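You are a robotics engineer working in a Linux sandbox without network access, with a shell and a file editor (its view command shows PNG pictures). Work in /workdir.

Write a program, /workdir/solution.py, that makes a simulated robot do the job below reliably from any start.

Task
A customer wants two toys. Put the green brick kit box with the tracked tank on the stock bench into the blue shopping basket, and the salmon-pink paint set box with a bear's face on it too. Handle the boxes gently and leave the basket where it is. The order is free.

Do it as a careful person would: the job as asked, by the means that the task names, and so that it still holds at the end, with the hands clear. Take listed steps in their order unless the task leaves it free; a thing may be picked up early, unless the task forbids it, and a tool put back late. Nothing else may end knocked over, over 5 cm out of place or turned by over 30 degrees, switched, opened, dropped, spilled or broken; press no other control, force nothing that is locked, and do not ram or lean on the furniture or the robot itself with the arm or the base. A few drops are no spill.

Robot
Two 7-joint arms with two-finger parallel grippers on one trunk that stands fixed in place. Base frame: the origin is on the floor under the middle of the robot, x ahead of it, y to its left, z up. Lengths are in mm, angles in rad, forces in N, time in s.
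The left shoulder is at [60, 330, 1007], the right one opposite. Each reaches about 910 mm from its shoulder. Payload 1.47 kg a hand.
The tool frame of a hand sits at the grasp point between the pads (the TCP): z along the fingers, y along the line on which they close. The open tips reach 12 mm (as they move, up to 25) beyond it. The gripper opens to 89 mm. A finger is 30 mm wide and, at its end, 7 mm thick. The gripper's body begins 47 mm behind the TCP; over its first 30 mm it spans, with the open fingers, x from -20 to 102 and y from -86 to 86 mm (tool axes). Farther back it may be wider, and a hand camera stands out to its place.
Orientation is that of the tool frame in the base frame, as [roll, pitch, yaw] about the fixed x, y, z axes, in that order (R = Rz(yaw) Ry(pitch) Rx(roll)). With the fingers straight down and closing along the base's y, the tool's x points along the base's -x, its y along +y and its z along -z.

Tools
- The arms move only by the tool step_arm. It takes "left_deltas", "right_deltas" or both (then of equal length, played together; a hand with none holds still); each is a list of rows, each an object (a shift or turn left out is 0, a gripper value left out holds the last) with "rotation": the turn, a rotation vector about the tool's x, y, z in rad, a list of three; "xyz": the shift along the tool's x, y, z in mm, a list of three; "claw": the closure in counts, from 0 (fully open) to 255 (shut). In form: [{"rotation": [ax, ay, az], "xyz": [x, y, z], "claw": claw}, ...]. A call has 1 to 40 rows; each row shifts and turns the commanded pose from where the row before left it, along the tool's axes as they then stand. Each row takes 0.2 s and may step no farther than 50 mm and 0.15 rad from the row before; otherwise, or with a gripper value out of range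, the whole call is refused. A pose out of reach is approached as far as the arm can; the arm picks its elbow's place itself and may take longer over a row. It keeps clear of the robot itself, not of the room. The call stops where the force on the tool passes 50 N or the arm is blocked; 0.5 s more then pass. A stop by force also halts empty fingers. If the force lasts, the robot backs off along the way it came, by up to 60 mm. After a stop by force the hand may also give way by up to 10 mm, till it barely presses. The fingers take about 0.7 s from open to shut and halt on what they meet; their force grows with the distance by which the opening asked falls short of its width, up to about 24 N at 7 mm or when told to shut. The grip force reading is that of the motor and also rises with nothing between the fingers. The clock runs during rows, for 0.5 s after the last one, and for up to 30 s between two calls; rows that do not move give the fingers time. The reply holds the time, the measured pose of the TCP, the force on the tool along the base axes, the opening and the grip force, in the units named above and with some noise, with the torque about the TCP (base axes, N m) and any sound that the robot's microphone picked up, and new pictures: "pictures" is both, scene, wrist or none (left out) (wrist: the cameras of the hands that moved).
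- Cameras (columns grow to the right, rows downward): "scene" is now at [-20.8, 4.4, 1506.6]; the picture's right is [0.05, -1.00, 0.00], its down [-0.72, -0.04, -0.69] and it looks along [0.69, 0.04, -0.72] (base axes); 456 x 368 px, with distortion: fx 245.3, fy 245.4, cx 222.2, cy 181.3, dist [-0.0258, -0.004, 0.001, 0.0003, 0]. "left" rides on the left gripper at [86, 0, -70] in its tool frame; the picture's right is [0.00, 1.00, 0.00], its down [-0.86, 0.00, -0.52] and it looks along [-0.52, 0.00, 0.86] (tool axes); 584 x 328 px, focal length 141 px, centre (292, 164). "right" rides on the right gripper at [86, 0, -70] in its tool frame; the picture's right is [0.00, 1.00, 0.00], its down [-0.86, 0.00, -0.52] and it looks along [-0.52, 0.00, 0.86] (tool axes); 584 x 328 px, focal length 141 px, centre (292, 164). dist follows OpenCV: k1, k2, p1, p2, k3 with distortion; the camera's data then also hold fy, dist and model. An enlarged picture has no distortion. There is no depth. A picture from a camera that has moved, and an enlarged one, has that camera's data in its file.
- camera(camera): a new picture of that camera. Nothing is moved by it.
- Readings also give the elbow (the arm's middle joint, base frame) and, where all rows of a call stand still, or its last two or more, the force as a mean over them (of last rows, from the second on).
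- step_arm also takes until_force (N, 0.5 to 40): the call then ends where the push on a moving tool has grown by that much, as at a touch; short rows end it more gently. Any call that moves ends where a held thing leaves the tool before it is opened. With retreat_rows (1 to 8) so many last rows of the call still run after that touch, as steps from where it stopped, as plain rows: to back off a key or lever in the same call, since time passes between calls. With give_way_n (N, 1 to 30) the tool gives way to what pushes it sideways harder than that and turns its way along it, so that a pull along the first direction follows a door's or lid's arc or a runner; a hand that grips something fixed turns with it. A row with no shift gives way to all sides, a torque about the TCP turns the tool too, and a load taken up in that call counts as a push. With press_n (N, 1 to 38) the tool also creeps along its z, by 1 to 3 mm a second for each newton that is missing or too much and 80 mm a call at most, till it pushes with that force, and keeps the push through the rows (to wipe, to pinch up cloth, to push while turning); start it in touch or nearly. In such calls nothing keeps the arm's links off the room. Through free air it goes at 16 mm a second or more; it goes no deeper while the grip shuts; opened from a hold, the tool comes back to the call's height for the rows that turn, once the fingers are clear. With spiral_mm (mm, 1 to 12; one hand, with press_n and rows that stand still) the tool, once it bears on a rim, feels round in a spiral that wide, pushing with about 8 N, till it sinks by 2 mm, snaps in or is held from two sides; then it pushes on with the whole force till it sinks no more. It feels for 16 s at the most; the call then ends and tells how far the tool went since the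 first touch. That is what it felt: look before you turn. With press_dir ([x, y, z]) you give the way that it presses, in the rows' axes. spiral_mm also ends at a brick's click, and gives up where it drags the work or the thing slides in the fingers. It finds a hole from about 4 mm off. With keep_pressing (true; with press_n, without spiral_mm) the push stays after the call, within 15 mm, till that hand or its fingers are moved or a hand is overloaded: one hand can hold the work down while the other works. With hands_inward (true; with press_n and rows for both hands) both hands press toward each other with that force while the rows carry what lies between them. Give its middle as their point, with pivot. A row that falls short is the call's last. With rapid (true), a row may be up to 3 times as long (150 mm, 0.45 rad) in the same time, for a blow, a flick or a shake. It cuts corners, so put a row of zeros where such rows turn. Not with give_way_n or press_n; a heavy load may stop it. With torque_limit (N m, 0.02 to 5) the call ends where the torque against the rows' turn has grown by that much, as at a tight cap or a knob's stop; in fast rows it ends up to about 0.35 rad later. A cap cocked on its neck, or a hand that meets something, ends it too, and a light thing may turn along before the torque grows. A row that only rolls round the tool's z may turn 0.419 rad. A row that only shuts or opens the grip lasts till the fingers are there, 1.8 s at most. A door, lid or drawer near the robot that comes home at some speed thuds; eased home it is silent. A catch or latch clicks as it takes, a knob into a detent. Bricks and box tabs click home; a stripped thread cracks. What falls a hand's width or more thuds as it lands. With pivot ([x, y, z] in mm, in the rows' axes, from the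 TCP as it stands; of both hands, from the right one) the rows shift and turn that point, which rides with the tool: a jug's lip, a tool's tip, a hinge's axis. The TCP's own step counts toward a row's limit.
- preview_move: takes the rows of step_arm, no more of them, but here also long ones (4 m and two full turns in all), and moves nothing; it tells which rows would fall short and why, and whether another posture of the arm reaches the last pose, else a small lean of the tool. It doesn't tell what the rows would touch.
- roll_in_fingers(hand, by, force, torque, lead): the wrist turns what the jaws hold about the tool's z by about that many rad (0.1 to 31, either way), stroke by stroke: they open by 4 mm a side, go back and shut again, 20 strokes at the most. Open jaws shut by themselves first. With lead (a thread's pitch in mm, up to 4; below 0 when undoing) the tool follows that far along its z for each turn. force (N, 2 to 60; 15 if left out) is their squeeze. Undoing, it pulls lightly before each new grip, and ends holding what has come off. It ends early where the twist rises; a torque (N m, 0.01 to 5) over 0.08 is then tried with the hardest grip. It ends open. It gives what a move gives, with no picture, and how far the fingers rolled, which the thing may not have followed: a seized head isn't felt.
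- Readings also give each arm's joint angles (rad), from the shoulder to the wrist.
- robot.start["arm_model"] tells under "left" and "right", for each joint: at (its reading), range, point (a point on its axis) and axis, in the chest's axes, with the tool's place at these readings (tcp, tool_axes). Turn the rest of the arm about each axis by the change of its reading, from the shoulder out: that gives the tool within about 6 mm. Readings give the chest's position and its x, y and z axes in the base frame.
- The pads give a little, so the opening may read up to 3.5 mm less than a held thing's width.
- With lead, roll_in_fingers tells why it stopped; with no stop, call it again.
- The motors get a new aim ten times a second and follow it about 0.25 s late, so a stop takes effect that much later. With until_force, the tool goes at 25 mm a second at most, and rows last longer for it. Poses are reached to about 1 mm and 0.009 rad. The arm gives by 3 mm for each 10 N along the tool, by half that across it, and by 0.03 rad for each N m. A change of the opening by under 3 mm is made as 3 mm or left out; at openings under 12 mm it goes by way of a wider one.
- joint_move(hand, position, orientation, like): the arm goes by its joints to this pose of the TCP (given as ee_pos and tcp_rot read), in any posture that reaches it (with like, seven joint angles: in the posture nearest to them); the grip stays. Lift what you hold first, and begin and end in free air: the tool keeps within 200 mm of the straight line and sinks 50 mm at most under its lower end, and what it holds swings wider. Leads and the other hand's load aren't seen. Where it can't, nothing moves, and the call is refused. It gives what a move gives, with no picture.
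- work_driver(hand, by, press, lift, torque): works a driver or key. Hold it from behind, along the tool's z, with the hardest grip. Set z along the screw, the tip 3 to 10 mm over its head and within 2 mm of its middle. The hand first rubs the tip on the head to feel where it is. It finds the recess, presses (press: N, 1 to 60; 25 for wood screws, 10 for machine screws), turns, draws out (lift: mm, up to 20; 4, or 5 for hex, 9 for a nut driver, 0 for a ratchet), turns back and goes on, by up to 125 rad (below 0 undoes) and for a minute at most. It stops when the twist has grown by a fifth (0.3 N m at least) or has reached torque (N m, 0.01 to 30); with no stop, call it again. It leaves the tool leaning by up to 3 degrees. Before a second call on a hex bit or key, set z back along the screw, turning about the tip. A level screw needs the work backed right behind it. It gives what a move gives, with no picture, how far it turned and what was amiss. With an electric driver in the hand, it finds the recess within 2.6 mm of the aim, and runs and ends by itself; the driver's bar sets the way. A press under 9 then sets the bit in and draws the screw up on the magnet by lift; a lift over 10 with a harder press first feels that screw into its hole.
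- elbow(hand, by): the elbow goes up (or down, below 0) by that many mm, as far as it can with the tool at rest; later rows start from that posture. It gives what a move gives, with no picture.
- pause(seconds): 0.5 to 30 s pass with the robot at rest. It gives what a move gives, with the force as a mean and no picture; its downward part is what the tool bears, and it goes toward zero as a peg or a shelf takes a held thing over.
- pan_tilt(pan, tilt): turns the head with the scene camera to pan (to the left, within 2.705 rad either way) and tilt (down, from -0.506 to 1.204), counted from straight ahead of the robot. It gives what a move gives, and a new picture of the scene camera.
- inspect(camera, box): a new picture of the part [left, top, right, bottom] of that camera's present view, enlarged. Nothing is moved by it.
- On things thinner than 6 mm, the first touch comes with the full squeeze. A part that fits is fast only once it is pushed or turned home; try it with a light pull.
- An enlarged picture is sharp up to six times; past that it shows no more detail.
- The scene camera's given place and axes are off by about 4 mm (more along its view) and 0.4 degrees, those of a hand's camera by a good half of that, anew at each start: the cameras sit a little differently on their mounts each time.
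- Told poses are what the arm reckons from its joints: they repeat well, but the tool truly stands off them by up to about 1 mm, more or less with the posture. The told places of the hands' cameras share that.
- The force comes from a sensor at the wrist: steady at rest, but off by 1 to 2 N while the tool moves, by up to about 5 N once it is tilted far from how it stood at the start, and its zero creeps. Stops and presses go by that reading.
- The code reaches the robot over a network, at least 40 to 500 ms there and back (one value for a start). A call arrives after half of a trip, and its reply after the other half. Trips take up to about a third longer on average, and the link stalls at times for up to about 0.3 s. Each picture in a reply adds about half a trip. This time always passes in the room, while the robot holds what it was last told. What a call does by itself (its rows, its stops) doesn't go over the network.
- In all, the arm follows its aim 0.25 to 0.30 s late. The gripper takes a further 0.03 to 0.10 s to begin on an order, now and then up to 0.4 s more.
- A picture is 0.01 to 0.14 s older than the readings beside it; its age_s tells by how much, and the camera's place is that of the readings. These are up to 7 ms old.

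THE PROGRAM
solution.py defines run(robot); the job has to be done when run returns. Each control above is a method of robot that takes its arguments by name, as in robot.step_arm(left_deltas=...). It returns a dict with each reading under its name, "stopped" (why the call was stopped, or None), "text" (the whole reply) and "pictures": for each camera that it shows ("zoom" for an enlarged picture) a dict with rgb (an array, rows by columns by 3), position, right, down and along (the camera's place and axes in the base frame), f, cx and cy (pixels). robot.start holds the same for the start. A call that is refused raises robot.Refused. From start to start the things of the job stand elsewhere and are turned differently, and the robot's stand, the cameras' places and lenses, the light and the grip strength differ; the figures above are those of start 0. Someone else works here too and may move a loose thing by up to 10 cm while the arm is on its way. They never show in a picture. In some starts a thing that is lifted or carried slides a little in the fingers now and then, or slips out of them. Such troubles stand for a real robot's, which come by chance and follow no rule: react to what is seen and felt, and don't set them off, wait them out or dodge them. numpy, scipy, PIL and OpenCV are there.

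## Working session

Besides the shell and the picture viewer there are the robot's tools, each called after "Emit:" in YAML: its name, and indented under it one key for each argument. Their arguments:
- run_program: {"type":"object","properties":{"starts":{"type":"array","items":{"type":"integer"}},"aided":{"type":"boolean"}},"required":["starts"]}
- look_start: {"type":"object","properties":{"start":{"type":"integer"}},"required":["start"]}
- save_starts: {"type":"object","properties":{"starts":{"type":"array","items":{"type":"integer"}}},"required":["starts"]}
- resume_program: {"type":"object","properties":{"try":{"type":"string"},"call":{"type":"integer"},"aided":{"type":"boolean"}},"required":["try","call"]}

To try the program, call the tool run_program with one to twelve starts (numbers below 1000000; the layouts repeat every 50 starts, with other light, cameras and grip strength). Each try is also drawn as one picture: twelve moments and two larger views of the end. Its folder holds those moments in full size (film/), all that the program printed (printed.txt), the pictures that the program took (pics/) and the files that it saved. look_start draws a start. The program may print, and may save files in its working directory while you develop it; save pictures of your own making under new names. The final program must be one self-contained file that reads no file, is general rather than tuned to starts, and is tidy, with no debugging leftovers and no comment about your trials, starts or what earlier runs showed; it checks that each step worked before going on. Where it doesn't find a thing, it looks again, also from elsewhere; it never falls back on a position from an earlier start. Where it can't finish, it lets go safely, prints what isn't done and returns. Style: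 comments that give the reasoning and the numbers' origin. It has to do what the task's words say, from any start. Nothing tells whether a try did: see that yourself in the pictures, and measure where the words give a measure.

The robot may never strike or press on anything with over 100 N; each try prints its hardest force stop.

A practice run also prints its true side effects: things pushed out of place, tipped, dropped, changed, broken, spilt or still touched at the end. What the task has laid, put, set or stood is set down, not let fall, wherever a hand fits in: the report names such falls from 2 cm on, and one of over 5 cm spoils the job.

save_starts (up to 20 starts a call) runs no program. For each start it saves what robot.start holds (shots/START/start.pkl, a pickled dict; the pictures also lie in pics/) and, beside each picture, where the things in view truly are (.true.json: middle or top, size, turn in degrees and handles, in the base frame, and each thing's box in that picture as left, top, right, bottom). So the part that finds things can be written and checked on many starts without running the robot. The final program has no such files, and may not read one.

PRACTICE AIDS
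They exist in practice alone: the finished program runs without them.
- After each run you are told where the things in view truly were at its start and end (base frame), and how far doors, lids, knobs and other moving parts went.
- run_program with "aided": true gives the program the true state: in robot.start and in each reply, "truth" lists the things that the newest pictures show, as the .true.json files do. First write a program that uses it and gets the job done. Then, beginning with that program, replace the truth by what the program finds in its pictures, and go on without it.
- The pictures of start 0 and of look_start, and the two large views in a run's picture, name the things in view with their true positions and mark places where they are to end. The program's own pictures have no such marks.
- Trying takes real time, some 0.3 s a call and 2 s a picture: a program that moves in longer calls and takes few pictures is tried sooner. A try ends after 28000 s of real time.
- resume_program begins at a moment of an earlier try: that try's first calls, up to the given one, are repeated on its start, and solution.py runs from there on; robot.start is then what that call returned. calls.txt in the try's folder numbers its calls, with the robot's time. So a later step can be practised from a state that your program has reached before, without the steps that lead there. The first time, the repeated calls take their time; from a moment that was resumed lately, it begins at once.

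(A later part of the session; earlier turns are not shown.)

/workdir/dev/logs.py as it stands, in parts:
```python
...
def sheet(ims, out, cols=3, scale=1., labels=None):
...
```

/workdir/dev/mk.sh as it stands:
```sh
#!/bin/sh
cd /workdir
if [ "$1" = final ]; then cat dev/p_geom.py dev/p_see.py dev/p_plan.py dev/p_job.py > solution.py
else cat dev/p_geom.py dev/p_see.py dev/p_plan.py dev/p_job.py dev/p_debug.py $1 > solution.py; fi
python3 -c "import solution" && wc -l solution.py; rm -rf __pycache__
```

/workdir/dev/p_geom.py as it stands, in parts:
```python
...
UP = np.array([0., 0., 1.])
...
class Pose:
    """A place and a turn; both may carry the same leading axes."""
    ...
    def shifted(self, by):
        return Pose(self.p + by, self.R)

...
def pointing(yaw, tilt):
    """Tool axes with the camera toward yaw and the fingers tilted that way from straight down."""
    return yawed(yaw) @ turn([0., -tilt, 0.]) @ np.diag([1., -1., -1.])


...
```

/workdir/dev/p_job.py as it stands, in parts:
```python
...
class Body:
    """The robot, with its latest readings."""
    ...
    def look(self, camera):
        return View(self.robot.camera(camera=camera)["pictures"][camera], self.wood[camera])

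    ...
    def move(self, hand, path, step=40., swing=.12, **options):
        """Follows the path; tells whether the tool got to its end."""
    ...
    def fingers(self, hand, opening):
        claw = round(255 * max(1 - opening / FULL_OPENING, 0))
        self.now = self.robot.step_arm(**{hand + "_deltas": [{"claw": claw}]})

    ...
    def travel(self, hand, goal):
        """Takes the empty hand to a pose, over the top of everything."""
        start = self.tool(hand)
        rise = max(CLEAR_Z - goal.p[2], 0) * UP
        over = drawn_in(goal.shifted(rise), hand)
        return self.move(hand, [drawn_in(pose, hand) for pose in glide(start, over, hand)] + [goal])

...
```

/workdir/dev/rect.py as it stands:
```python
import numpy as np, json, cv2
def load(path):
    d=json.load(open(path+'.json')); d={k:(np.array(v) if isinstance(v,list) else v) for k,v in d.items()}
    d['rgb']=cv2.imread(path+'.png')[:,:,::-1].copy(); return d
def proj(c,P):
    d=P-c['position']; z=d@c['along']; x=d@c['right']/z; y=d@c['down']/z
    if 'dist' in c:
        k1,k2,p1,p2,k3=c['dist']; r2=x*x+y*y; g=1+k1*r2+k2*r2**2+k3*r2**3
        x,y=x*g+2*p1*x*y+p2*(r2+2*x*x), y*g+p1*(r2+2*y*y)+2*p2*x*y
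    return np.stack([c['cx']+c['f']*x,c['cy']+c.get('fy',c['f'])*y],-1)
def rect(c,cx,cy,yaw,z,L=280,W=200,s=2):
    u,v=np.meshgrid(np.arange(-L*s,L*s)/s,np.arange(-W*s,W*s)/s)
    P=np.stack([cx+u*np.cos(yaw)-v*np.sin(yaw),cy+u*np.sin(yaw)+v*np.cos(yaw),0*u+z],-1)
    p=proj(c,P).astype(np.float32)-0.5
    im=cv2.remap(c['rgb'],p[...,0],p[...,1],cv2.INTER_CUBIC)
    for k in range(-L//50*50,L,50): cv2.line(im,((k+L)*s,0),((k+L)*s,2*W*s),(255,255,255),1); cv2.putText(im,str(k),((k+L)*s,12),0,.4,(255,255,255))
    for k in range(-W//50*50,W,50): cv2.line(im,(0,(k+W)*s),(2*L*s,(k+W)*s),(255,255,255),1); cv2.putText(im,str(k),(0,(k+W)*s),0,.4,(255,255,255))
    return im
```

```bash
cd /workdir; cat dev/p_job.py; cat dev/p_debug.py
```

```text
# ---------------------------------------------------------------------------
# Moving
# ---------------------------------------------------------------------------
FULL_OPENING = 88.8
CLEAR_Z = RIM_Z + 90.       # with the TCP this high, the whole hand passes over everything
PARK_JOINTS = [-.6, -.6, 0, 1.9, 0, 1.4, -.6]       # elbow up, all joints far from their stops
FLIP = np.diag([1., -1., -1.])


class Trouble(Exception):
    """A step didn't work; the bench has to be looked over anew."""


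def rows_through(start, path, step, swing):
    """step_arm's rows for straight moves through the poses of a path."""
    rows, at = [], start
    for goal in path:
        rotvec = Rotation.from_matrix(at.R.T @ goal.R).as_rotvec()
        count = int(max(np.linalg.norm(goal.p - at.p) / step, np.linalg.norm(rotvec) / swing)) + 1
        for k in range(count):
            axes = at.R @ turn(rotvec * k / count)
            rows.append({"xyz": ((goal.p - at.p) @ axes / count).tolist(), "rotation": (rotvec / count).tolist()})
        at = goal
    return rows


def glide(start, goal, hand, count=6):
    """Tool poses from start to goal that turn the way round on which the last joint has no stop."""
    def split(tool):
        back = -tool.R[:, 2]
        lean = np.cross(UP, back) / np.sinc(np.arccos(np.clip(back[2], -1, 1)) / np.pi)
        level = Pose(tool.p, turn(-lean) @ tool.R)
        outward = np.arctan2(*(tool.p - SHOULDER[hand])[1::-1])
        return np.concatenate([tool.p, lean, [outward + wrap(level.yaw - outward)]])

    x = np.linspace(split(start), split(goal), count + 1)[1:]
    return Pose(x[:, :3], turn(x[:, 3:6]) @ yawed(x[:, 6]) @ FLIP)


def viewpoint(target, hand):
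    """A pose from which the hand's camera looks down on a place, as steeply as the reach allows."""
    toward = (target - SHOULDER[hand]) * [1, 1, 0]
    # The camera sits 86 ahead of the TCP and looks 31 degrees back from the fingers.
    tool = Pose(np.append(target[:2], RIM_Z + 200), pointing(np.arctan2(toward[1], toward[0]), .7))
    return drawn_in(tool.shifted(-50 * unit(toward)), hand)


class Body:
    """The robot, with its latest readings."""

    def __init__(self, robot):
        self.robot, self.now = robot, robot.start
        # At the start all three cameras see the bare bench.
        self.wood = {name: View(picture).wood for name, picture in robot.start["pictures"].items()}

    def tool(self, hand):
        R = Rotation.from_euler("xyz", self.now[hand + "_tcp_rot"]).as_matrix()
        return Pose(np.array(self.now[hand + "_ee_pos"], float), R)

    def look(self, camera):
        return View(self.robot.camera(camera=camera)["pictures"][camera], self.wood[camera])

    def look_with_head(self, pan=0., tilt=.75):
        self.now = self.robot.pan_tilt(pan=pan, tilt=tilt)
        return View(self.now["pictures"]["scene"], self.wood["scene"])

    def move(self, hand, path, step=40., swing=.12, **options):
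        """Follows the path; tells whether the tool got to its end."""
        rows = rows_through(self.tool(hand), path, step, swing)
        for k in range(0, len(rows), 40):
            self.now = self.robot.step_arm(**{hand + "_deltas": rows[k:k + 40]}, **options)
            if self.now["stopped"]:
                return False
        return np.linalg.norm(self.tool(hand).p - path[-1].p) < 6

    def fingers(self, hand, opening):
        claw = round(255 * max(1 - opening / FULL_OPENING, 0))
        self.now = self.robot.step_arm(**{hand + "_deltas": [{"claw": claw}]})

    def grips(self, hand, box):
        return abs(self.now[hand + "_grip_width"] - box.size[1]) < 6

    def travel(self, hand, goal):
        """Takes the empty hand to a pose, over the top of everything."""
        start = self.tool(hand)
        rise = max(CLEAR_Z - goal.p[2], 0) * UP
        over = drawn_in(goal.shifted(rise), hand)
        return self.move(hand, [drawn_in(pose, hand) for pose in glide(start, over, hand)] + [goal])

    def withdraw(self, hand):
        """Takes the fingers off whatever is between them, the way they came, and up."""
        start = self.tool(hand)
        if start.p[2] < CLEAR_Z - 10:
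            off = drawn_in(backed_off(start, 60.), hand)
            self.move(hand, [off], step=15.)
            self.move(hand, [drawn_in(off.shifted(max(CLEAR_Z - off.p[2], 0) * UP), hand)])

    def park(self, hand):
        """Takes the hand out to the side, where the head sees past it."""
        goal = Pose(np.array([330., np.copysign(520., SHOULDER[hand][1]), 1270.]), pointing(0., .4))
        if np.linalg.norm(self.tool(hand).p - goal.p) < 10:
            return
        self.withdraw(hand)
        if self.tool(hand).p[2] < CLEAR_Z + 60:
            self.travel(hand, goal)
        try:
            self.now = self.robot.joint_move(hand=hand, position=goal.p.tolist(), like=PARK_JOINTS,
                                             orientation=Rotation.from_matrix(goal.R).as_euler("xyz").tolist())
        except self.robot.Refused:
            self.travel(hand, goal)


# ---------------------------------------------------------------------------
# The job
# ---------------------------------------------------------------------------
TOYS = (BRICK_KIT, PAINT_SET)       # the long box first: it has the fewer places in the basket
ROUNDS = 14


def apart(box, other):
    """How far a box's corners are from those of the other; a half turn makes no difference."""
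    return np.linalg.norm(box.corners[:, None] - other.corners, axis=-1).min(1).max()


class Job:
    def __init__(self, robot):
        self.body = Body(robot)
        self.basket = None
        self.boxes = {}

    def run(self):
        for _ in range(ROUNDS):
            try:
                self.survey()
                if not self.missing():
                    break
                self.deliver(self.missing()[0])
            except Trouble as trouble:
                print("Looking again:", trouble)
        for hand in SHOULDER:
            self.body.park(hand)
        for toy in self.missing():
            print(f"Not done: the {toy.name} is not in the basket.")

    def missing(self):
        return [toy for toy in TOYS if toy not in self.boxes or not self.basket.holds(self.boxes[toy])]

    def others(self, toy):
        return [box for box in self.boxes.values() if box.toy is not toy]

    def survey(self):
        """Finds the basket and the boxes anew, with the head and then with a hand over the basket."""
        body = self.body
        for hand in SHOULDER:
            body.park(hand)
        views = [body.look_with_head()]
        hand = "right" if BRICK_KIT in self.missing() else "left"
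        self.boxes = {}
        self.basket = find_basket(views[0])
        if self.basket is None:
            raise Trouble("the basket isn't in sight")
        body.travel(hand, viewpoint(self.basket.pose.p, hand))
        views.append(body.look(hand))
        self.basket, _ = fit_handles(handle_points(views[1]), self.basket.pose, 25., .08)
        for toy in TOYS:
            box = find_box(views, toy, self.basket)
            if box:
                self.boxes[toy] = box

    def deliver(self, toy):
        if toy not in self.boxes:
            raise Trouble(f"the {toy.name} isn't in sight")
        plan = self.approach(toy)
        pick = plan.pick
        carry = Carry(self.body, pick, replace(self.boxes[toy], pose=pick.pose), self.basket)
        try:
            carry.lift()
            carry.cross(plan.pose, plan.lean)
            self.check_basket(pick.hand)
            carry.set_down(plan.pose, plan.lean)
        except Trouble:
            carry.put_back()
            raise
        self.boxes[toy] = replace(carry.box, pose=plan.pose)

    def approach(self, toy):
        """Brings the open fingers astride the box; returns the plan for it."""
        body = self.body
        for _ in range(4):
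            box = self.boxes[toy]
            plan = best_plan(box, self.basket, self.others(toy))
            if plan is None:
                raise Trouble(f"the {toy.name} can't be brought into the basket from where it is")
            hand, grip = plan.pick.hand, plan.pick.pose @ plan.pick.hold
            body.park("left" if hand == "right" else "right")
            body.fingers(hand, FULL_OPENING)
            if not body.travel(hand, drawn_in(backed_off(grip, 110.), hand)):
                raise Trouble("the hand didn't get over the box")
            # From here the hand's camera tells the box's place to about 3 mm.
            views = [body.look(hand)]
            seen, _ = refit_box(views, box, self.basket, 25., .2)
            if agreement(views, seen, self.basket) < .55:
                raise Trouble(f"the {toy.name} is no longer where it was")
            self.boxes[toy] = seen
            if apart(seen, box) < 5:
                break
        else:
            raise Trouble(f"the {toy.name} doesn't stay in one place")
        if abs(wrap(2 * (plan.pick.pose.yaw - box.pose.yaw))) < .1:
            body.fingers(hand, box.size[1] + PICK_GAP)
        if not (body.move(hand, [drawn_in(backed_off(grip, 65.), hand)]) and body.move(hand, [grip], until_force=4)):
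            raise Trouble("the fingers met something on their way down")
        views = [body.look(hand)]
        if agreement(views, box, self.basket) < .5:
            raise Trouble(f"the {toy.name} is not between the fingers")
        return plan

    def check_basket(self, hand):
        points = np.concatenate([handle_points(self.body.look(camera)) for camera in ("scene", hand)])
        _, here = fit_handles(points, self.basket.pose, 10., .03)
        _, elsewhere = fit_handles(points, self.basket.pose, 110., .6)
        if elsewhere > 1.2 * here:
            raise Trouble("the basket has been moved")


class Carry:
    """One box on its way in one hand."""

    def __init__(self, body, pick, box, basket):
        self.body, self.pick, self.hand, self.basket = body, pick, pick.hand, basket
        self.box, self.hold = box, pick.hold
        self.way_up = None
        self.first_sight = None

    def held(self):
        return replace(self.box, pose=self.body.tool(self.hand) @ self.hold.inverse())

    def column(self, spot, lean):
        return column(self.box.size, spot[None], LEANS[[lean]], self.hand)[0, 0]

    def follow(self, poses, **options):
        """Takes the box through these poses."""
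        arrived = self.body.move(self.hand, list(poses @ self.hold), **options)
        if not self.body.grips(self.hand, self.box):
            raise Trouble(f"the {self.box.toy.name} slipped out")
        return arrived

    def check_grip(self):
        """Sees how the box has slid in the fingers since they shut on it."""
        tool = self.body.tool(self.hand)
        seen = refit_held(self.body.look(self.hand), self.held(), tool, self.basket)
        sight = seen.pose.inverse() @ tool
        if self.first_sight is None:
            self.first_sight = sight
        hold = sight @ self.first_sight.inverse() @ self.pick.hold
        if apart(replace(seen, pose=tool @ hold.inverse()), self.held()) > 6:
            self.hold = hold

    def lift(self):
        body, hand = self.body, self.hand
        body.fingers(hand, 0.)
        if not body.grips(hand, self.box):
            raise Trouble(f"the fingers missed the {self.box.toy.name}")
        self.check_grip()
        self.way_up = self.column(self.pick.pose, self.pick.lean)
        if not (self.follow(self.way_up[:1].shifted(15 * UP), step=8.) and self.follow(self.way_up[1:], step=25.)):
            raise Trouble(f"the {self.box.toy.name} didn't come up")
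        self.check_grip()

    def cross(self, spot, lean):
        """Takes the box to the top of a spot's column, with its lowest corner above the rim."""
        top = self.column(spot, lean)[-1]
        poses = glide(self.body.tool(self.hand), top @ self.hold, self.hand) @ self.hold.inverse()
        poses = resting(self.box.size, poses.p, CARRY_Z, poses.R)
        if not self.follow(poses, step=30., swing=.08):
            raise Trouble(f"the {self.box.toy.name} didn't get over its place")
        self.check_grip()

    def set_down(self, spot, lean):
        """Lowers the box till it stands, and lets go."""
        self.way_up = self.column(spot, lean)
        way_down = self.way_up[-2::-1]
        way_down.p[-1, 2] -= 15
        arrived = self.follow(way_down, until_force=5)
        self.check_grip()
        if arrived or not self.body.now["stopped"] or self.held().corners[:, 2].min() > spot.p[2] + 15:
            raise Trouble(f"the {self.box.toy.name} didn't come to stand on the floor")
        self.let_go()

    def let_go(self):
        self.body.fingers(self.hand, self.box.size[1] + RELEASE_GAP)
        self.body.withdraw(self.hand)

    def put_back(self):
        """After trouble: a box that is still held goes back to where it stood."""
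        if self.body.grips(self.hand, self.box):
            higher = self.way_up[self.way_up.p[:, 2] > self.held().pose.p[2]]
            if len(higher.p):
                self.follow(higher, step=25.)
            self.cross(self.pick.pose, self.pick.lean)
            self.set_down(self.pick.pose, self.pick.lean)
        elif self.way_up is None:
            self.body.fingers(self.hand, FULL_OPENING)
        self.body.withdraw(self.hand)


def run(robot):
    Job(robot).run()


# ---- development instrumentation (not part of the final program) ----
import pickle, time, traceback
np.set_printoptions(precision=1, suppress=True)
LOG, TRUTH = [], {}
class Spy:
    def __init__(s, robot):
        s.r, s.start, s.Refused = robot, robot.start, robot.Refused
        s.now = robot.start; s.n = 0
        s.note('start', {}, robot.start)
    def note(s, name, kw, r):
        import sys as _s
        f = _s._getframe(2); st = []
        while f and len(st) < 5:
            st.append(f.f_code.co_name); f = f.f_back
        tag = '<'.join(x for x in st if x not in ('move', 'run', 'follow', 'look', 'deliver', '<module>', '<listcomp>'))
        for t in r.get('truth', []): TRUTH[t['name']] = t
        if 'clock' in r and 'left_ee_pos' in r: s.now = r
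        if r.get('pictures'):
            LOG.append(dict(tag=tag, n=s.n, pictures=r['pictures'], truth=dict(TRUTH), seen=[t['name'] for t in r.get('truth', [])],
                            now={k: v for k, v in s.now.items() if k not in ('pictures', 'truth', 'arm_model')}))
        hands = [h for h in SHOULDER if h + '_deltas' in kw or kw.get('hand') == h]
        for h in hands:
            print(f"{s.n:3d} {r['clock']:6.1f} {h[0]} {tag[:26]:26s}", np.round(r[h+'_ee_pos']).astype(int).tolist(), 'F', r[h+'_wrist_force'], 'w', r[h+'_grip_width'], r[h+'_finger_force'],
                  'el', np.round(r[h+'_elbow']).astype(int).tolist(), 'q7 %.1f' % r[h+'_joint angles'][6], r['stopped'] or '', *[l for l in r['text'].split('\n') if 'sound' in l or 'short' in l])
        if 'truth' in r and r.get('pictures') and name != 'start':
            print('        truth', [(t['name'][:5], t['centre'], t['yaw'], t['tilt']) for t in r['truth'] if 'kit' in t['name'] or 'shopping' in t['name']])
    def __getattr__(s, name):
        def call(**kw):
            r = getattr(s.r, name)(**kw); s.n += 1
            s.note(name, kw, r); return r
        return call
def _d(b): return 'None' if b is None else f"{b.middle if isinstance(b, Box) else b.pose.p} yaw {np.degrees(b.pose.yaw):.1f} tilt {np.degrees(np.arccos(np.clip(b.pose.R[2,2],-1,1))):.0f}" + (f" h{b.size[2]:.0f}" if isinstance(b, Box) else '')
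def _wrap(owner, name, after):
    fn = owner[name] if isinstance(owner, dict) else getattr(owner, name)
    def w(*a, **k):
        r = fn(*a, **k); after(r, *a); return r
    if isinstance(owner, dict): owner[name] = w
    else: setattr(owner, name, w)
_wrap(Job, 'survey', lambda r, j: print('SURVEY basket', _d(j.basket), *['| ' + t.colour + ' ' + _d(b) for t, b in j.boxes.items()]))
_wrap(globals(), 'agreement', lambda r, v, b, k: print(f'        agree {r:.2f} {b.toy.colour} {len(v)}v', _d(b)))
_wrap(globals(), 'fit_handles', lambda r, p, g, *a: print(f'        handles {r[1]:.0f}/{len(p)}', _d(r[0])))
_wrap(globals(), 'best_plan', lambda p, box, k, o: p and print('PLAN', box.toy.colour, p.pick.hand, 'cost %.1f/%.1f' % (p.pick.cost, p.cost), 'tilt', np.degrees(np.arccos(-p.pick.hold.R[2, 2])).round(), p.pick.hold.p.round(), 'askew', wrap(2 * (p.pick.pose.yaw - box.pose.yaw)).round(2) / 2, np.degrees(LEANS[[p.pick.lean, p.lean]]).round().tolist(), (k.pose.inverse() @ p.pose).p.round()[:2], np.degrees((k.pose.inverse() @ p.pose).yaw).round()))
_wrap(Carry, 'check_grip', lambda r, c: print('        grip slid', c.hold.p - c.pick.hold.p, 'turn %.1f' % np.degrees(Rotation.from_matrix(c.hold.R @ c.pick.hold.R.T).as_rotvec()[1]), 'low %.0f' % c.held().corners[:, 2].min(), _d(c.held())))
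_run = run
def run(robot):
    try:
        _run(Spy(robot))
    except Exception:
        traceback.print_exc(file=__import__('sys').stdout); raise
    finally:
        pickle.dump(LOG, open('log2.pkl', 'wb'))
        print('\n' * 3 + ' ' * 3000)
```

```bash
cd /workdir; dev/mk.sh final; ls runs | tail -30; cat dev/summ.sh; cat dev/t_show.py; cat dev/t_all.py; cat dev/t_held.py; cat dev/x_fric.py; cat dev/logs.py; cat dev/t_see.py
```

```text
978 solution.py
006_start11
006_start7
007_start10
007_start11
007_start12
007_start13
007_start14
007_start2
007_start3
007_start4
007_start5
007_start6
007_start8
007_start9
008_start1
008_start15
008_start3
009_start50
009_start52
009_start54
009_start55
009_start56
009_start57
009_start58
009_start59
009_start60
009_start61
009_start62
009_start63
010_start8
#!/bin/bash
# compact digest of runs: plans, slides, troubles
for d in $(ls -dv runs/$1*); do echo "== $d"; python3 - "$d" <<'PY'
import sys,re
last=None
for l in open(sys.argv[1]+'/printed.txt'):
    l=l.rstrip()
    if l.startswith('PLAN'):
        k=re.sub(r'cost \S+','',l)
        if k!=last: print('  ',re.sub(r'\s+',' ',l)[5:].replace('.0','')[:110])
        last=k
    elif l.startswith(('Looking','Not done','Traceback')) or 'Error' in l: print('  !!',l[:150])
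    elif 'left the tool' in l or 'sound' in l or 'short' in l or 'blocked' in l: print('  **',re.sub(r'\s+',' ',l)[:60],'…',l[-70:])
    elif 'grip slid' in l and '[0. 0. 0.]' not in l:
        k=l.split('low')[0]
        if k!=last: print('   ~',re.sub(r'\s+',' ',l)[:52])
        last=k
PY
done
import sys; sys.path.insert(0,'dev')
from t_see import *
PAL=dict(green=(0,255,0),salmon=(255,0,0),yellow=(255,255,0),blue=(0,0,255),wood=(110,70,30),white=(255,255,255),dark=(40,40,90))
def classes(v,shape): return np.clip(sum(v.colours[k][:,None]*np.array(PAL[k]) for k in PAL),0,255).astype(np.uint8).reshape(shape)
def getlog(run): return pickle.load(open(f'runs/{run}/log2.pkl','rb'))
if __name__=='__main__':
    ims=[];lab=[]
    for a in sys.argv[1:]:
        run,ns=a.split(':'); L=getlog(run); W=woods(L)
        for n in map(int,ns.split(',')):
            for e in L:
                if e['n']==n:
                    for cam,c in e['pictures'].items():
                        ims+=[c['rgb']]+([] if os.environ.get('RAW') else [classes(View(c,W[cam]),c['rgb'].shape)]); lab+=[f'{run} {n} {e["tag"]}']+([] if os.environ.get('RAW') else [''])
    sheet(ims,'pics/v1.png',int(os.environ.get('COLS',2)),float(os.environ.get('SC',1)),lab)
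# offline check of survey and hover fits on every logged run
import sys; sys.path.insert(0,'dev')
from t_see import *
from multiprocessing import Pool
cv2.setNumThreads(1)
def work(f):
    L=pickle.load(open(f,'rb')); W=woods(L); n=f.split('/')[-2]; out=[]; head=None; ns=0
    rng=np.random.default_rng(0)
    def rec(kind,e,toy,b,views,k):
        t=tbox(e['truth'],toy)
        if e['truth'][NAME[toy]]['tilt']>2 or t.pose.p[2]>815: return
        d=np.full(3,999.) if b is None else np.append(((b.pose.p-t.pose.p)@t.pose.R)[:2],np.degrees(wrap(2*(b.pose.yaw-t.pose.yaw))/2))
        out.append((kind+' '+toy.colour+(' in' if k.holds(t) else ''),n,e.get('n',e['tag']),d,0 if b is None else agreement(views,b,k)))
    for e in L[1:]:
        cam=next(iter(e['pictures'])); tag=e['tag']
        if cam=='zoom': continue
        if cam=='scene' and (tag.startswith(('survey','look_with_head','after'))):
            if ns>=int(os.environ.get("NS",4)): continue
            v=View(e['pictures'][cam],W[cam]); k=find_basket(v); head=v; ns+=1
            tk=tbasket(e['truth']); out.append(('head basket',n,e.get('n'),np.append((k.pose.p-tk.pose.p)[:2],np.degrees(wrap(2*(k.pose.yaw-tk.pose.yaw))/2)),1))
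            for toy in NAME: rec('head',e,toy,find_box([v],toy,k),[v],k)
        elif cam!='scene' and tag.startswith('survey') and head is not None:
            v=View(e['pictures'][cam],W[cam]); k,_=fit_handles(handle_points(v),k.pose,25.,.08)
            out.append(('hand basket',n,e.get('n'),np.append((k.pose.p-tk.pose.p)[:2],np.degrees(wrap(2*(k.pose.yaw-tk.pose.yaw))/2)),1))
            for toy in NAME: rec('both',e,toy,find_box([head,v],toy,k),[head,v],k)
            head=None
        elif cam!='scene' and tag.startswith(('hover','approach')):
            toy=BRICK_KIT if cam=='right' else PAINT_SET; t=tbox(e['truth'],toy)
            if e['now'][cam+'_ee_pos'][2]<1050: continue
            v=View(e['pictures'][cam],W[cam]); k=tbasket(e['truth'])
            b=refit_box([v],replace(t,pose=t.pose@upright(*rng.uniform(-10,10,2),0,.04)),k,25.,.2)[0]
            rec('hover',e,toy,b,[v],k)
    return out
if __name__=='__main__':
    fs=sorted(sum((glob.glob(p) for p in (sys.argv[1:] or ['runs/*/log*.pkl'])),[]))
    R=sum(Pool(2).map(work,fs,1),[])
    for kind in sorted({r[0] for r in R}):
        rs=[r for r in R if r[0]==kind]; D=np.array([r[3] for r in rs]); lim=[22,14,6] if 'head' in kind else [12,7,4] if 'both' in kind else [6,5,2]
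        bad=(np.abs(D)>lim).any(1)
        print(f'{kind:16s} n={len(rs):3d} rms',np.sqrt((D[~bad]**2).mean(0)),'agree min %.2f'%min(r[4] for r in rs))
        for r,b in zip(rs,bad):
            if b: print('      ',r[1],r[2],r[3],'%.2f'%r[4])
import sys; sys.path.insert(0,'dev')
from t_see import *
E=[]
for n,L in logs():
    W=woods(L)
    for e in L:
        w=e['tag'].split()
        if w[0] not in ('shut','up','over','down') or 'scene' in e['pictures']: continue
        toy=BRICK_KIT if w[1]=='green' else PAINT_SET; hand=next(iter(e['pictures']))
        v=View(e['pictures'][hand],W[hand]); T=e['truth']; tk=tbasket(T); now=e['now']
        tool=Pose(np.array(now[hand+'_ee_pos']),Rotation.from_euler('xyz',now[hand+'_tcp_rot']).as_matrix())
        if w[0]=='shut':
            tb=tbox(T,toy); inhand=tool.inverse()@tb.pose
        b0=replace(tb,pose=tool@inhand)
        b=refit_held(v,b0,tool,tk)
        c=np.array(T[NAME[toy]]['centre']); d=(b.middle-c)@b0.pose.R; E.append(d)
        if np.abs(d).max()>5: print(f'{n[9:]:3s}{e["tag"]:13s} true shift',(c-b0.middle)@b0.pose.R,' err',d,'tilt',T[NAME[toy]]['tilt'],np.degrees(np.arccos(b.pose.R[2,2])).round(),'%.2f'%agreement([v],b,tk))
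print(len(E),np.mean(E,0),np.std(E,0))

def _run(robot):
    job = Job(robot); body = job.body
    job.survey()
    toy = PAINT_SET
    body.park('right')
    box = job.boxes[toy]; hand = 'left'
    flip = np.pi * (abs(wrap(box.pose.yaw)) > np.pi / 2)
    pose = box.pose @ upright(0., 0., 0., flip)
    grip = pose @ Pose(np.array([0, 0, 210 - 3.]), pointing(0., 0.))
    body.travel(hand, backed_off(grip, 110.))
    body.move(hand, [grip], until_force=4)
    def show(tag):
        r = robot.pause(seconds=.5); body.now = r
        print(tag, r['left_ee_pos'], r['left_wrist_force'], r['left_grip_width'], r['left_finger_force'])
    show('free')
    for opening in (51., 48.):
        body.fingers(hand, opening); show('grip %s' % opening)
        for k in range(5):
            body.move(hand, [body.tool(hand).shifted(-3 * UP)], step=1.); print('   push', body.now['left_ee_pos'], body.now['left_wrist_force'], body.now['left_finger_force'])
        body.fingers(hand, 70.); body.move(hand, [grip])
    # topple it outward: push its top sideways
    side = pose.R[:, 1] * np.sign(pose.R[1, 1]) * -1
    body.fingers(hand, 89.)
    body.move(hand, [grip.shifted(side * 70 + 5 * UP)], step=8.)
    body.move(hand, [body.tool(hand).shifted(100 * UP)])
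    body.park(hand); body.look_with_head()
import pickle, glob, numpy as np, cv2, os
def logs(pattern='runs/*/log.pkl'):
    for f in sorted(glob.glob(pattern)):
        yield f.split('/')[-2], pickle.load(open(f,'rb'))
def sheet(ims, out, cols=3, scale=1., labels=None):
    ims=[cv2.resize(np.ascontiguousarray(i),None,fx=scale,fy=scale,interpolation=cv2.INTER_CUBIC if scale>1 else cv2.INTER_AREA) for i in ims]
    W=max(i.shape[1] for i in ims);H=max(i.shape[0] for i in ims)
    m=np.zeros((H*((len(ims)+cols-1)//cols),W*cols,3),np.uint8)
    for k,i in enumerate(ims):
        if i.ndim==2: i=np.dstack([i]*3)
        y,x=(k//cols)*H,(k%cols)*W
        m[y:y+i.shape[0],x:x+i.shape[1]]=i
        if labels: cv2.putText(m,labels[k],(x+3,y+12),0,.42,(255,255,0),1,cv2.LINE_AA)
    cv2.imwrite(out,m[:,:,::-1])
from rect import proj
def draw(c, boxes, scale=3, crop=None):
    im=cv2.resize(c['rgb'],None,fx=scale,fy=scale,interpolation=cv2.INTER_CUBIC)
    pts=[]
    for b,col in boxes:
        g=np.array([[x,y,z] for x in(-.5,.5) for y in(-.5,.5) for z in(0,1)])*b.size
        P=b.pose.place(g)
        for i in range(8):
            for j in (1,2,4):
                if not i&j:
                    Q=P[i]+np.linspace(0,1,30)[:,None]*(P[i+j]-P[i]); Q=Q[(Q-c['position'])@c['along']>15]
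                    if len(Q)<2: continue
                    q=proj(c,Q)*scale-.5; pts.append(q)
                    cv2.polylines(im,[(q*8).astype(np.int32)],False,col,1,cv2.LINE_AA,3)
    if crop:
        m=np.concatenate(pts).mean(0).astype(int); x=int(np.clip(m[0]-crop//2,0,im.shape[1]-crop)); y=int(np.clip(m[1]-crop//2,0,im.shape[0]-crop)); im=im[y:y+crop,x:x+crop]
    return im
import sys,time; sys.path.insert(0,'dev')
from logs import *
exec(open('dev/p_geom.py').read()+open('dev/p_see.py').read())
np.set_printoptions(precision=1,suppress=True)
NAME={BRICK_KIT:'brick kit box',PAINT_SET:'craft kit box'}
def tbox(T,toy):
    t=T[NAME[toy]]; return Box(toy,np.array(toy.size),upright(*t['centre'][:2],t['centre'][2]-toy.size[2]/2,np.radians(t['yaw'])))
def tbasket(T):
    t=T['shopping basket']; return Basket(upright(*t['centre'][:2],FLOOR_Z,np.radians(t['yaw'])))
def err(a,b,local=False):
    if a is None: return 'None'
    d=a.pose.p-b.pose.p
    if local: d=d@b.pose.R
    return '%5.1f %5.1f %5.1f°'%(d[0],d[1],np.degrees(wrap(2*(a.pose.yaw-b.pose.yaw))/2))
def woods(L): return {c:View(p).wood for c,p in L[0]['pictures'].items()}
if __name__=='__main__':
  for n,L in logs():
    W=woods(L)
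    e=L[1]; v=View(e['pictures']['scene'],W['scene'])
    k=find_basket(v); out=f'{n[9:]:3s} basket {err(k,tbasket(e["truth"]))}'; t2=time.time()
    for toy in NAME:
        b=find_box([v],toy,k); out+=f' | {err(b,tbox(e["truth"],toy))} %.2f'%agreement([v],b,k)
    print(out,'  %.2f'%(time.time()-t2),' '.join('%.2f %.2f %.0f,'%(*w[0],w[1]) for w in W.values()))
```

View /workdir/start0/pics/000_scene.png

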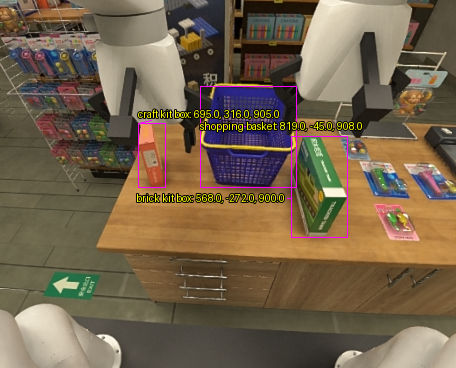

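```bash
cd /workdir; dev/summ.sh 009 | cut -c1-190; for d in runs/00[1-8]*; do echo -n "$d: "; grep -c "left the tool" $d/printed.txt; done | tr '\n' ' '
```

```text
== runs/009_start50
   green right cost 1.3/5.3 tilt 38 [ -0. 0. 187.] askew 0 [[0, 0], [0, 20]] [ -6. -49.] -0
   salmon left cost 1.4/4.2 tilt 38 [-14. 0. 197.] askew 0 [[0, 0], [0, 20]] [-59. 39.] -0
  **  45 96.9 l lift [682, 311, 1086] F [-0.7, 0.2, 0.1] w 0.0 18 … e held thing left the tool; the commanded pose is now the measured one
  !! Looking again: the paint set box slipped out
   salmon left cost 1.3/4.2 tilt 38 [ -0. 0. 197.] askew 0 [[0, 0], [0, 20]] [-59. 52.] -0
   ~  grip slid [ 0.3 -0. 15.9] turn -0.5 low 1045 [ 689.
   ~  grip slid [ 0.3 0. 24.5] turn -1.4 low 1058 [ 729.3
   ~  grip slid [ 0.4 0. 30.3] turn -2.2 low 802 [758. 9.
== runs/009_start52
   green right cost 2.4/3.1 tilt 38 [ -0. 0. 187.] askew 0 [[0, 10], [0, 0]] [ 5. -37.] 7
   green right cost 2.3/4.1 tilt 38 [-25. 0. 187.] askew 0 [[0, 0], [0, 0]] [ 6. -49.] 0
  **  19 57.1 r lift [705, -350, 1144] F [0.1, 0.5, 0.3] w 0.0 22 … e held thing left the tool; the commanded pose is now the measured one
  !! Looking again: the brick kit box slipped out
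   green right cost 1.8/2.6 tilt 38 [ -0. 0. 187.] askew 0 [[0, 0], [0, 0]] [ 5. -37.] 7
   salmon left cost 3/3.8 tilt 38 [-14. 0. 197.] askew 0 [[0, 10], [0, 0]] [-59. 52.] 0
== runs/009_start54
   green right cost 1.8/5.7 tilt 38 [-25. 0. 187.] askew 0 [[0, 0], [0, 20]] [ -6. -49.] 0
  **  16 36.1 r lift [664, -262, 1126] F [-0.1, 0.4, -0.3] w 0.0  … e held thing left the tool; the commanded pose is now the measured one
  !! Looking again: the brick kit box slipped out
   green right cost 1.3/5.7 tilt 38 [ -0. 0. 187.] askew -0 [[0, 0], [0, 20]] [ -6. -49.] -0
   ~  grip slid [1.5 0. 4.1] turn -0.5 low 802 [798. -23.
   salmon left cost 1.4/3.4 tilt 38 [-14. 0. 197.] askew -0 [[0, 0], [0, 10]] [-59. 52.] -0
   ~  grip slid [-1.5 0. 14.6] turn -1.2 low 1047 [ 698.9
   ~  grip slid [-3.2 -0. 17. ] turn -2.7 low 799 [735.1 
== runs/009_start55
   green right cost 0.4/2.1 tilt 15 [ -0. 0. 175.] askew 0 [[0, 0], [0, 10]] [ 5. -37.] 7
   salmon left cost 1/1.8 tilt 28 [-14. 0. 191.] askew 0 [[0, 0], [0, 0]] [-59. 52.] 0
== runs/009_start56
   green right cost 1.1/4.1 tilt 28 [-25. 0. 181.] askew 0 [[0, 0], [0, 10]] [ -6. -49.] -0
   salmon left cost 3/5.4 tilt 28 [ -0. 0. 191.] askew -0 [[0, 10], [0, 10]] [-59. 52.] 0
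== runs/009_start57
   green right cost 7.9/19 tilt 53 [-50. 0. 197.] askew 0 [[0, 0], [0, 20]] [-33. 4.] -30
   ~  grip slid [ 0.1 -0. -3.6] turn -1.1 low 1064 [ 479.
   salmon left cost 2.1/20.5 tilt 28 [-43. 0. 191.] askew -0 [[0, 0], [3, 20]] [-123. -20.] 105
   salmon left cost 2.1/20.5 tilt 28 [-43. 0. 191.] askew 0 [[0, 0], [3, 20]] [-123. -20.] 105
  **  50 104.8 l cross [578, 199, 1261] F [1.5, -0.4, 2.5] w 0.0  … e held thing left the tool; the commanded pose is now the measured one
  !! Looking again: the paint set box slipped out
   salmon left cost 2.2/18.9 tilt 38 [-43. 0. 197.] askew 0 [[0, 0], [0, 20]] [123. 20.] -75
  !! Looking again: the paint set box is no longer where it was
   salmon left cost 3.3/20.1 tilt 38 [-43. 0. 197.] askew -0 [[0, 10], [0, 20]] [-123. -20.] 105
  !! Looking again: the paint set box is no longer where it was
   salmon left cost 3.3/19.4 tilt 38 [-43. 0. 197.] askew 0 [[0, 10], [0, 20]] [123. 20.] -75
  !! Looking again: the paint set box is no longer where it was
   salmon left cost 3.3/20.2 tilt 38 [-43. 0. 197.] askew 0 [[0, 10], [0, 20]] [-123. -20.] 105
  !! Looking again: the paint set box is no longer where it was
   salmon left cost 3.3/19.6 tilt 38 [-43. 0. 197.] askew 0 [[0, 10], [0, 20]] [123. 20.] -75
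  !! Looking again: the paint set box is no longer where it was
  !! Looking again: the paint set box is no longer where it was
  !! Looking again: the paint set box is no longer where it was
  !! Looking again: the paint set box is no longer where it was
  !! Looking again: the paint set box isn't in sight
   salmon left cost 3.3/19.9 tilt 38 [-43. 0. 197.] askew -0 [[0, 10], [0, 20]] [-123. -20.] 105
  !! Looking again: the paint set box is no longer where it was
   salmon left cost 3.3/20.2 tilt 38 [-43. 0. 197.] askew 0 [[0, 10], [0, 20]] [123. 20.] -75
  !! Looking again: the paint set box is no longer where it was
  !! Looking again: the paint set box is no longer where it was
  !! Not done: the paint set box is not in the basket.
== runs/009_start58
   green right cost 1.1/3.2 tilt 28 [-25. 0. 181.] askew 0 [[0, 0], [0, 0]] [ -6. -49.] 0
   salmon left cost 1.4/2.3 tilt 38 [-14. 0. 197.] askew 0 [[0, 0], [0, 0]] [-59. 52.] 0
== runs/009_start59
   green right cost 6.1/8.3 tilt 38 [-25. 0. 187.] askew 0 [[0, 10], [0, 0]] [ -6. -49.] 0
  **  16 40.9 r lift [784, -261, 1080] F [-0.1, 0.5, 0.6] w 0.0 2 … e held thing left the tool; the commanded pose is now the measured one
  !! Looking again: the brick kit box slipped out
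  **  34 82.2 r lift [774, -266, 1084] F [-0.4, 0.0, 0.5] w 0.0 2 … e held thing left the tool; the commanded pose is now the measured one
  !! Looking again: the brick kit box slipped out
   salmon left cost 1.4/2.1 tilt 38 [-14. 0. 197.] askew -0 [[0, 0], [0, 0]] [-59. 39.] 0
   salmon left cost 1.4/2.1 tilt 38 [-14. 0. 197.] askew 0 [[0, 0], [0, 0]] [-59. 39.] 0
  **  81 180.5 l lift [608, 253, 1082] F [0.4, -0.8, 0.2] w 0.0 1 … e held thing left the tool; the commanded pose is now the measured one
  !! Looking again: the paint set box slipped out
   salmon left cost 1.3/2.1 tilt 38 [ -0. 0. 197.] askew 0 [[0, 0], [0, 0]] [-59. 52.] 0
  ** 102 216.0 l lift [615, 248, 1091] F [0.1, -0.4, 0.1] w 0.0 2 … e held thing left the tool; the commanded pose is now the measured one
  !! Looking again: the paint set box slipped out
   salmon left cost 1.5/2.2 tilt 38 [-14. 0. 197.] askew 0 [[0, 0], [0, 0]] [-59. 39.] 0
   ~  grip slid [-0.3 -0. 1.8] turn 1.6 low 1062 [ 627.6 
   ~  grip slid [ 0.6 -0. 9.3] turn 3.3 low 800 [621.4 31
== runs/009_start60
   green right cost 2/3.8 tilt 38 [-25. 0. 187.] askew 0 [[0, 0], [0, 0]] [ -6. -49.] 0
   ~  grip slid [0.1 0. 2.2] turn 2.6 low 1057 [ 737.9 -2
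   ~  grip slid [0.3 0. 0.1] turn 0.9 low 805 [647.3 -49.
   salmon left cost 3.7/4.8 tilt 28 [-14. 0. 191.] askew 0 [[0, 20], [0, 0]] [-59. 52.] 0
   ~  grip slid [ 0.7 -0. -2.3] turn -1.7 low 1064 [ 587.
== runs/009_start61
   green right cost 0.6/3 tilt 28 [ -0. 0. 181.] askew 0 [[0, 0], [0, 0]] [ -6. -49.] 0
   ~  grip slid [-0. 0. 4.5] turn -0.5 low 1061 [ 597.7 -
   salmon left cost 0.8/1.6 tilt 28 [ -0. 0. 191.] askew 0 [[0, 0], [0, 0]] [-59. 52.] -0
   salmon left cost 0.8/1.6 tilt 28 [ -0. 0. 191.] askew -0 [[0, 0], [0, 0]] [-59. 52.] -0
  **  48 118.7 l lift [413, 286, 1203] F [-1.3, -3.2, -0.2] w 17. … e held thing left the tool; the commanded pose is now the measured one
  !! Looking again: the paint set box slipped out
   salmon left cost 0.8/1.6 tilt 28 [ -0. 0. 191.] askew -0 [[0, 0], [0, 0]] [-59. 52.] 0
   salmon left cost 0.7/1.6 tilt 28 [ -0. 0. 191.] askew 0 [[0, 0], [0, 0]] [-59. 52.] 0
  **  66 151.5 l lift [409, 263, 1080] F [-1.7, -2.4, -1.2] w 0.0 … e held thing left the tool; the commanded pose is now the measured one
  !! Looking again: the paint set box slipped out
   salmon left cost 0.8/1.6 tilt 28 [ -0. 0. 191.] askew -0 [[0, 0], [0, 0]] [-59. 52.] 0
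  **  87 191.6 l lift [411, 265, 1145] F [-1.3, -2.4, -0.5] w 0.0 … e held thing left the tool; the commanded pose is now the measured one
  !! Looking again: the paint set box slipped out
   salmon left cost 0.8/1.6 tilt 28 [ -0. 0. 191.] askew 0 [[0, 0], [0, 0]] [-59. 52.] 0
   ~  grip slid [ 8.3 -0. -15.3] turn -0.3 low 822 [545.9
  ** 115 253.6 l cross<put_back [529, 87, 1245] F [-0.4, -1.1, -0 … e held thing left the tool; the commanded pose is now the measured one
  !! Looking again: the paint set box slipped out
== runs/009_start62
   green right cost 0.1/2.6 tilt 15 [ -0. 0. 175.] askew -0 [[0, 0], [0, 0]] [ -6. -49.] 0
   ~  grip slid [ 0.1 -0. -0.3] turn -4.8 low 1054 [ 391.
   ~  grip slid [ 0.7 -0. -1.1] turn -6.1 low 1065 [ 554.
   salmon left cost 0.8/1.7 tilt 28 [-14. 0. 191.] askew 0 [[0, 0], [0, 0]] [-59. 52.] -0
== runs/009_start63
   green right cost 2.3/4.1 tilt 38 [-25. 0. 187.] askew 0 [[0, 0], [0, 0]] [ 0. -49.] 0
   salmon left cost 3.2/3.8 tilt 38 [-14. 0. 197.] askew 0 [[0, 10], [0, 0]] [-59. 39.] -0
runs/002_start1: 0 runs/003_start0: 0 runs/004_start0: 0 runs/005_start0: 0 runs/005_start7: 3 runs/006_start1: 0 runs/006_start11: 0 runs/006_start7: 0 runs/007_start10: 0 runs/007_start11: 6 runs/007_start12: 0 runs/007_start13: 0 runs/007_start14: 0 runs/007_start2: 0 runs/007_start3: 0 runs/007_start4: 0 runs/007_start5: 0 runs/007_start6: 0 runs/007_start8: 0 runs/007_start9: 2 runs/008_start1: 0 runs/008_start15: 0 runs/008_start3: 0 
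```

```bash
cd /workdir; export OMP_NUM_THREADS=1; python3 - <<'E'
import pickle
L=pickle.load(open('runs/010_start8/log2.pkl','rb')); print([(e['n'],e['tag'],list(e['pictures'])) for e in L])
L=pickle.load(open('runs/009_start57/log2.pkl','rb')); print([(e['n'],e['tag'][:12],list(e['pictures'])) for e in L][:30])
print(L[-1]['truth'].keys()); print(L[-1]['truth']['craft kit box'])
E
```

```text
[(0, '_run_code<_run_module_as_main', ['scene', 'right', 'left']), (3, 'look_with_head<survey<w<_run', ['scene']), (5, 'survey<w<_run', ['right']), (33, 'look_with_head<_run<_run_code', ['scene'])]
[(0, '_run_code<_r', ['scene', 'right', 'left']), (3, 'look_with_he', ['scene']), (5, 'survey<w', ['right']), (8, 'approach', ['right']), (11, 'approach', ['right']), (15, 'approach', ['right']), (17, 'check_grip<w', ['right']), (20, 'check_grip<w', ['right']), (22, 'check_grip<w', ['right']), (23, 'check_basket', ['scene']), (24, 'check_basket', ['right']), (26, 'check_grip<w', ['right']), (32, 'look_with_he', ['scene']), (34, 'survey<w', ['left']), (37, 'approach', ['left']), (40, 'approach', ['left']), (44, 'approach', ['left']), (46, 'check_grip<w', ['left']), (49, 'check_grip<w', ['left']), (52, 'look_with_he', ['scene']), (54, 'survey<w', ['left']), (57, 'approach', ['left']), (62, 'look_with_he', ['scene']), (64, 'survey<w', ['left']), (67, 'approach', ['left']), (72, 'look_with_he', ['scene']), (74, 'survey<w', ['left']), (77, 'approach', ['left']), (82, 'look_with_he', ['scene']), (84, 'survey<w', ['left'])]
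dict_keys(['brick kit box', 'shopping basket', 'craft kit box', 'left basket handle', 'right basket handle', 'sticky hand toy', 'blow pipe toy', 'top bench drawer unit drawer'])
{'name': 'craft kit box', 'centre': [594.0, 56.0, 826.0], 'size': [160.0, 53.0, 210.0], 'yaw': -180.0, 'tilt': 90, 'foot_top_z': [800.0, 853.0]}
```

```bash
cd /workdir; sed -i 's/self.wood\[camera\])/self.wood.get(camera))/' dev/p_job.py; cat > dev/x_drag.py <<'E'

def _run(robot):
    body = Body(robot); hand = 'left'
    def where():
        r = robot.camera(camera='scene')
    tool = Pose(np.array([542., 303., 900.]), pointing(0., 0.))
    body.fingers(hand, 0.)
    body.travel(hand, tool.shifted(150 * UP)); body.look(hand)
    body.move(hand, [tool])
    body.move(hand, [tool.shifted(-50 * UP)], until_force=5)
    for press in (8, 16, 28):
        body.now = robot.step_arm(left_deltas=[{}] * 3, press_n=press)
        for k in range(2):
            body.move(hand, [body.tool(hand).shifted([-15, 0, 0])], step=3., press_n=press)
        where()
    body.move(hand, [body.tool(hand).shifted(100 * UP)])
    body.look(hand)
E
dev/mk.sh dev/x_drag.py
```

```text
1049 solution.py
```

Emit:
resume_program:
  try: "010_start8"
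  call: 33
  aided: true

```text
start 8: the program ran to its end; ended at 94 s after 19 calls; force stops 0; side effects: none; picture: runs/011_start8/film.png
truly, at the start (base frame, mm): brick kit box middle [480.0, -346.0, 900.0], turned 25.0 degrees; shopping basket middle [650.0, -50.0, 908.0], turned 0.0 degrees; craft kit box middle [604.0, 418.0, 905.0], turned -30.0 degrees; left basket handle middle [484.0, -50.0, 1021.0], turned to -0.0 degrees (shut 0.0, open 97.0)
truly, at the end (base frame, mm): brick kit box middle [480.0, -346.0, 900.0], turned 25.0 degrees; shopping basket middle [650.0, -50.0, 908.0], turned 0.0 degrees; craft kit box middle [463.0, 302.0, 826.0], turned -30.0 degrees; top bench drawer unit drawer middle [571.0, 160.0, 680.0], slid to 0.0 (shut 0.0, open 475.0); left basket handle middle [484.0, -50.0, 1021.0], turned to -0.0 degrees (shut 0.0, open 97.0); second bench drawer unit drawer middle [571.0, 160.0, 548.0], slid to 0.0 (shut 0.0, open 475.0)
truly, parts that move: left basket handle turns from 0 (shut) to 97 (open) degrees: -0 at the start, -0 to -0 on the way, -0 at the end; right basket handle turns from 0 (shut) to 97 (open) degrees: -0 at the start, -0 to -0 on the way, -0 at the end; top bench drawer unit drawer slides from 0 (shut) to 475 (open) mm: 0 at the start, 0 to 0 on the way, 0 at the end; second bench drawer unit drawer slides from 0 (shut) to 475 (open) mm: 0 at the start, 0 to 0 on the way, 0 at the end
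```

```bash
cd /workdir; grep -v '^ *$' runs/011_start8/printed.txt | cut -c1-200; export OMP_NUM_THREADS=1; python3 - <<'E'
import sys; sys.path.insert(0,'dev')
from logs import *
L=pickle.load(open('runs/011_start8/log2.pkl','rb'))
ims=[c['rgb'] for e in (L[0],L[1],L[-1]) for c in e['pictures'].values()]
sheet(ims,'pics/v1.png',2,1.3)
E
```

```text
  1   66.9 l fingers<_run<_run_code     [330, 520, 1270] F [-0.1, -0.6, 0.5] w 0.0 21.7 el [-43, 281, 1282] q7 -0.6 
  2   70.5 l travel<_run                [544, 303, 1052] F [0.0, -0.3, 0.7] w 0.0 21.9 el [116, 328, 1299] q7 0.1 
        truth [('brick', [480.0, -346.0, 900.0], 25.0, 0), ('shopp', [650.0, -50.0, 908.0], 0.0, 0), ('craft', [542.0, 303.0, 826.0], -29.0, 90)]
  4   72.5 l _run<_run_code             [542, 304, 900] F [0.3, -0.1, 0.7] w 0.0 22.3 el [148, 338, 1291] q7 0.1 
  5   74.6 l _run<_run_code             [542, 303, 878] F [0.0, 0.2, 1.4] w 0.0 21.3 el [157, 341, 1288] q7 0.1 stopped in row 2 (left hand): the force on the tool changed by as much as was asked; the
  6   76.0 l _run<_run_code<_run_module [542, 303, 877] F [-3.4, 0.4, 8.3] w 0.0 22.1 el [158, 340, 1288] q7 0.1 
  7   77.9 l _run<_run_code             [531, 303, 878] F [4.1, 0.4, 7.6] w 0.0 22.2 el [145, 337, 1292] q7 0.1 
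  8   79.9 l _run<_run_code             [516, 303, 877] F [3.8, -1.1, 7.9] w 0.0 22.0 el [133, 333, 1296] q7 0.1 
        truth [('brick', [480.0, -346.0, 900.0], 25.0, 0), ('shopp', [650.0, -50.0, 908.0], 0.0, 0), ('craft', [517.0, 303.0, 826.0], -28.0, 90)]
 10   81.7 l _run<_run_code<_run_module [516, 303, 877] F [1.1, 0.5, 16.9] w 0.0 21.7 el [133, 333, 1295] q7 0.1 
 11   83.6 l _run<_run_code             [504, 303, 877] F [6.0, -0.9, 16.8] w 0.0 22.0 el [120, 329, 1298] q7 0.1 
 12   85.6 l _run<_run_code             [487, 303, 877] F [0.5, 0.3, 17.8] w 0.0 22.3 el [106, 325, 1301] q7 0.1 
        truth [('brick', [480.0, -346.0, 900.0], 25.0, 0), ('shopp', [650.0, -50.0, 908.0], 0.0, 0), ('craft', [487.0, 303.0, 826.0], -29.0, 90)]
 14   87.4 l _run<_run_code<_run_module [487, 303, 876] F [-3.8, 0.6, 27.4] w 0.0 21.8 el [107, 325, 1301] q7 0.1 
 15   89.3 l _run<_run_code             [480, 302, 877] F [11.3, -1.2, 25.8] w 0.0 22.4 el [96, 321, 1302] q7 0.0 
 16   91.3 l _run<_run_code             [463, 302, 877] F [8.1, -3.6, 27.2] w 0.0 21.6 el [81, 317, 1304] q7 0.0 
        truth [('brick', [480.0, -346.0, 900.0], 25.0, 0), ('shopp', [650.0, -50.0, 908.0], 0.0, 0), ('craft', [464.0, 301.0, 826.0], -30.0, 90)]
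 18   93.1 l _run<_run_code             [454, 303, 957] F [0.1, 0.4, 0.0] w 0.0 22.0 el [40, 307, 1303] q7 -0.0 
        truth [('brick', [480.0, -346.0, 900.0], 25.0, 0), ('shopp', [650.0, -50.0, 908.0], 0.0, 0), ('craft', [463.0, 302.0, 826.0], -30.0, 90)]
```

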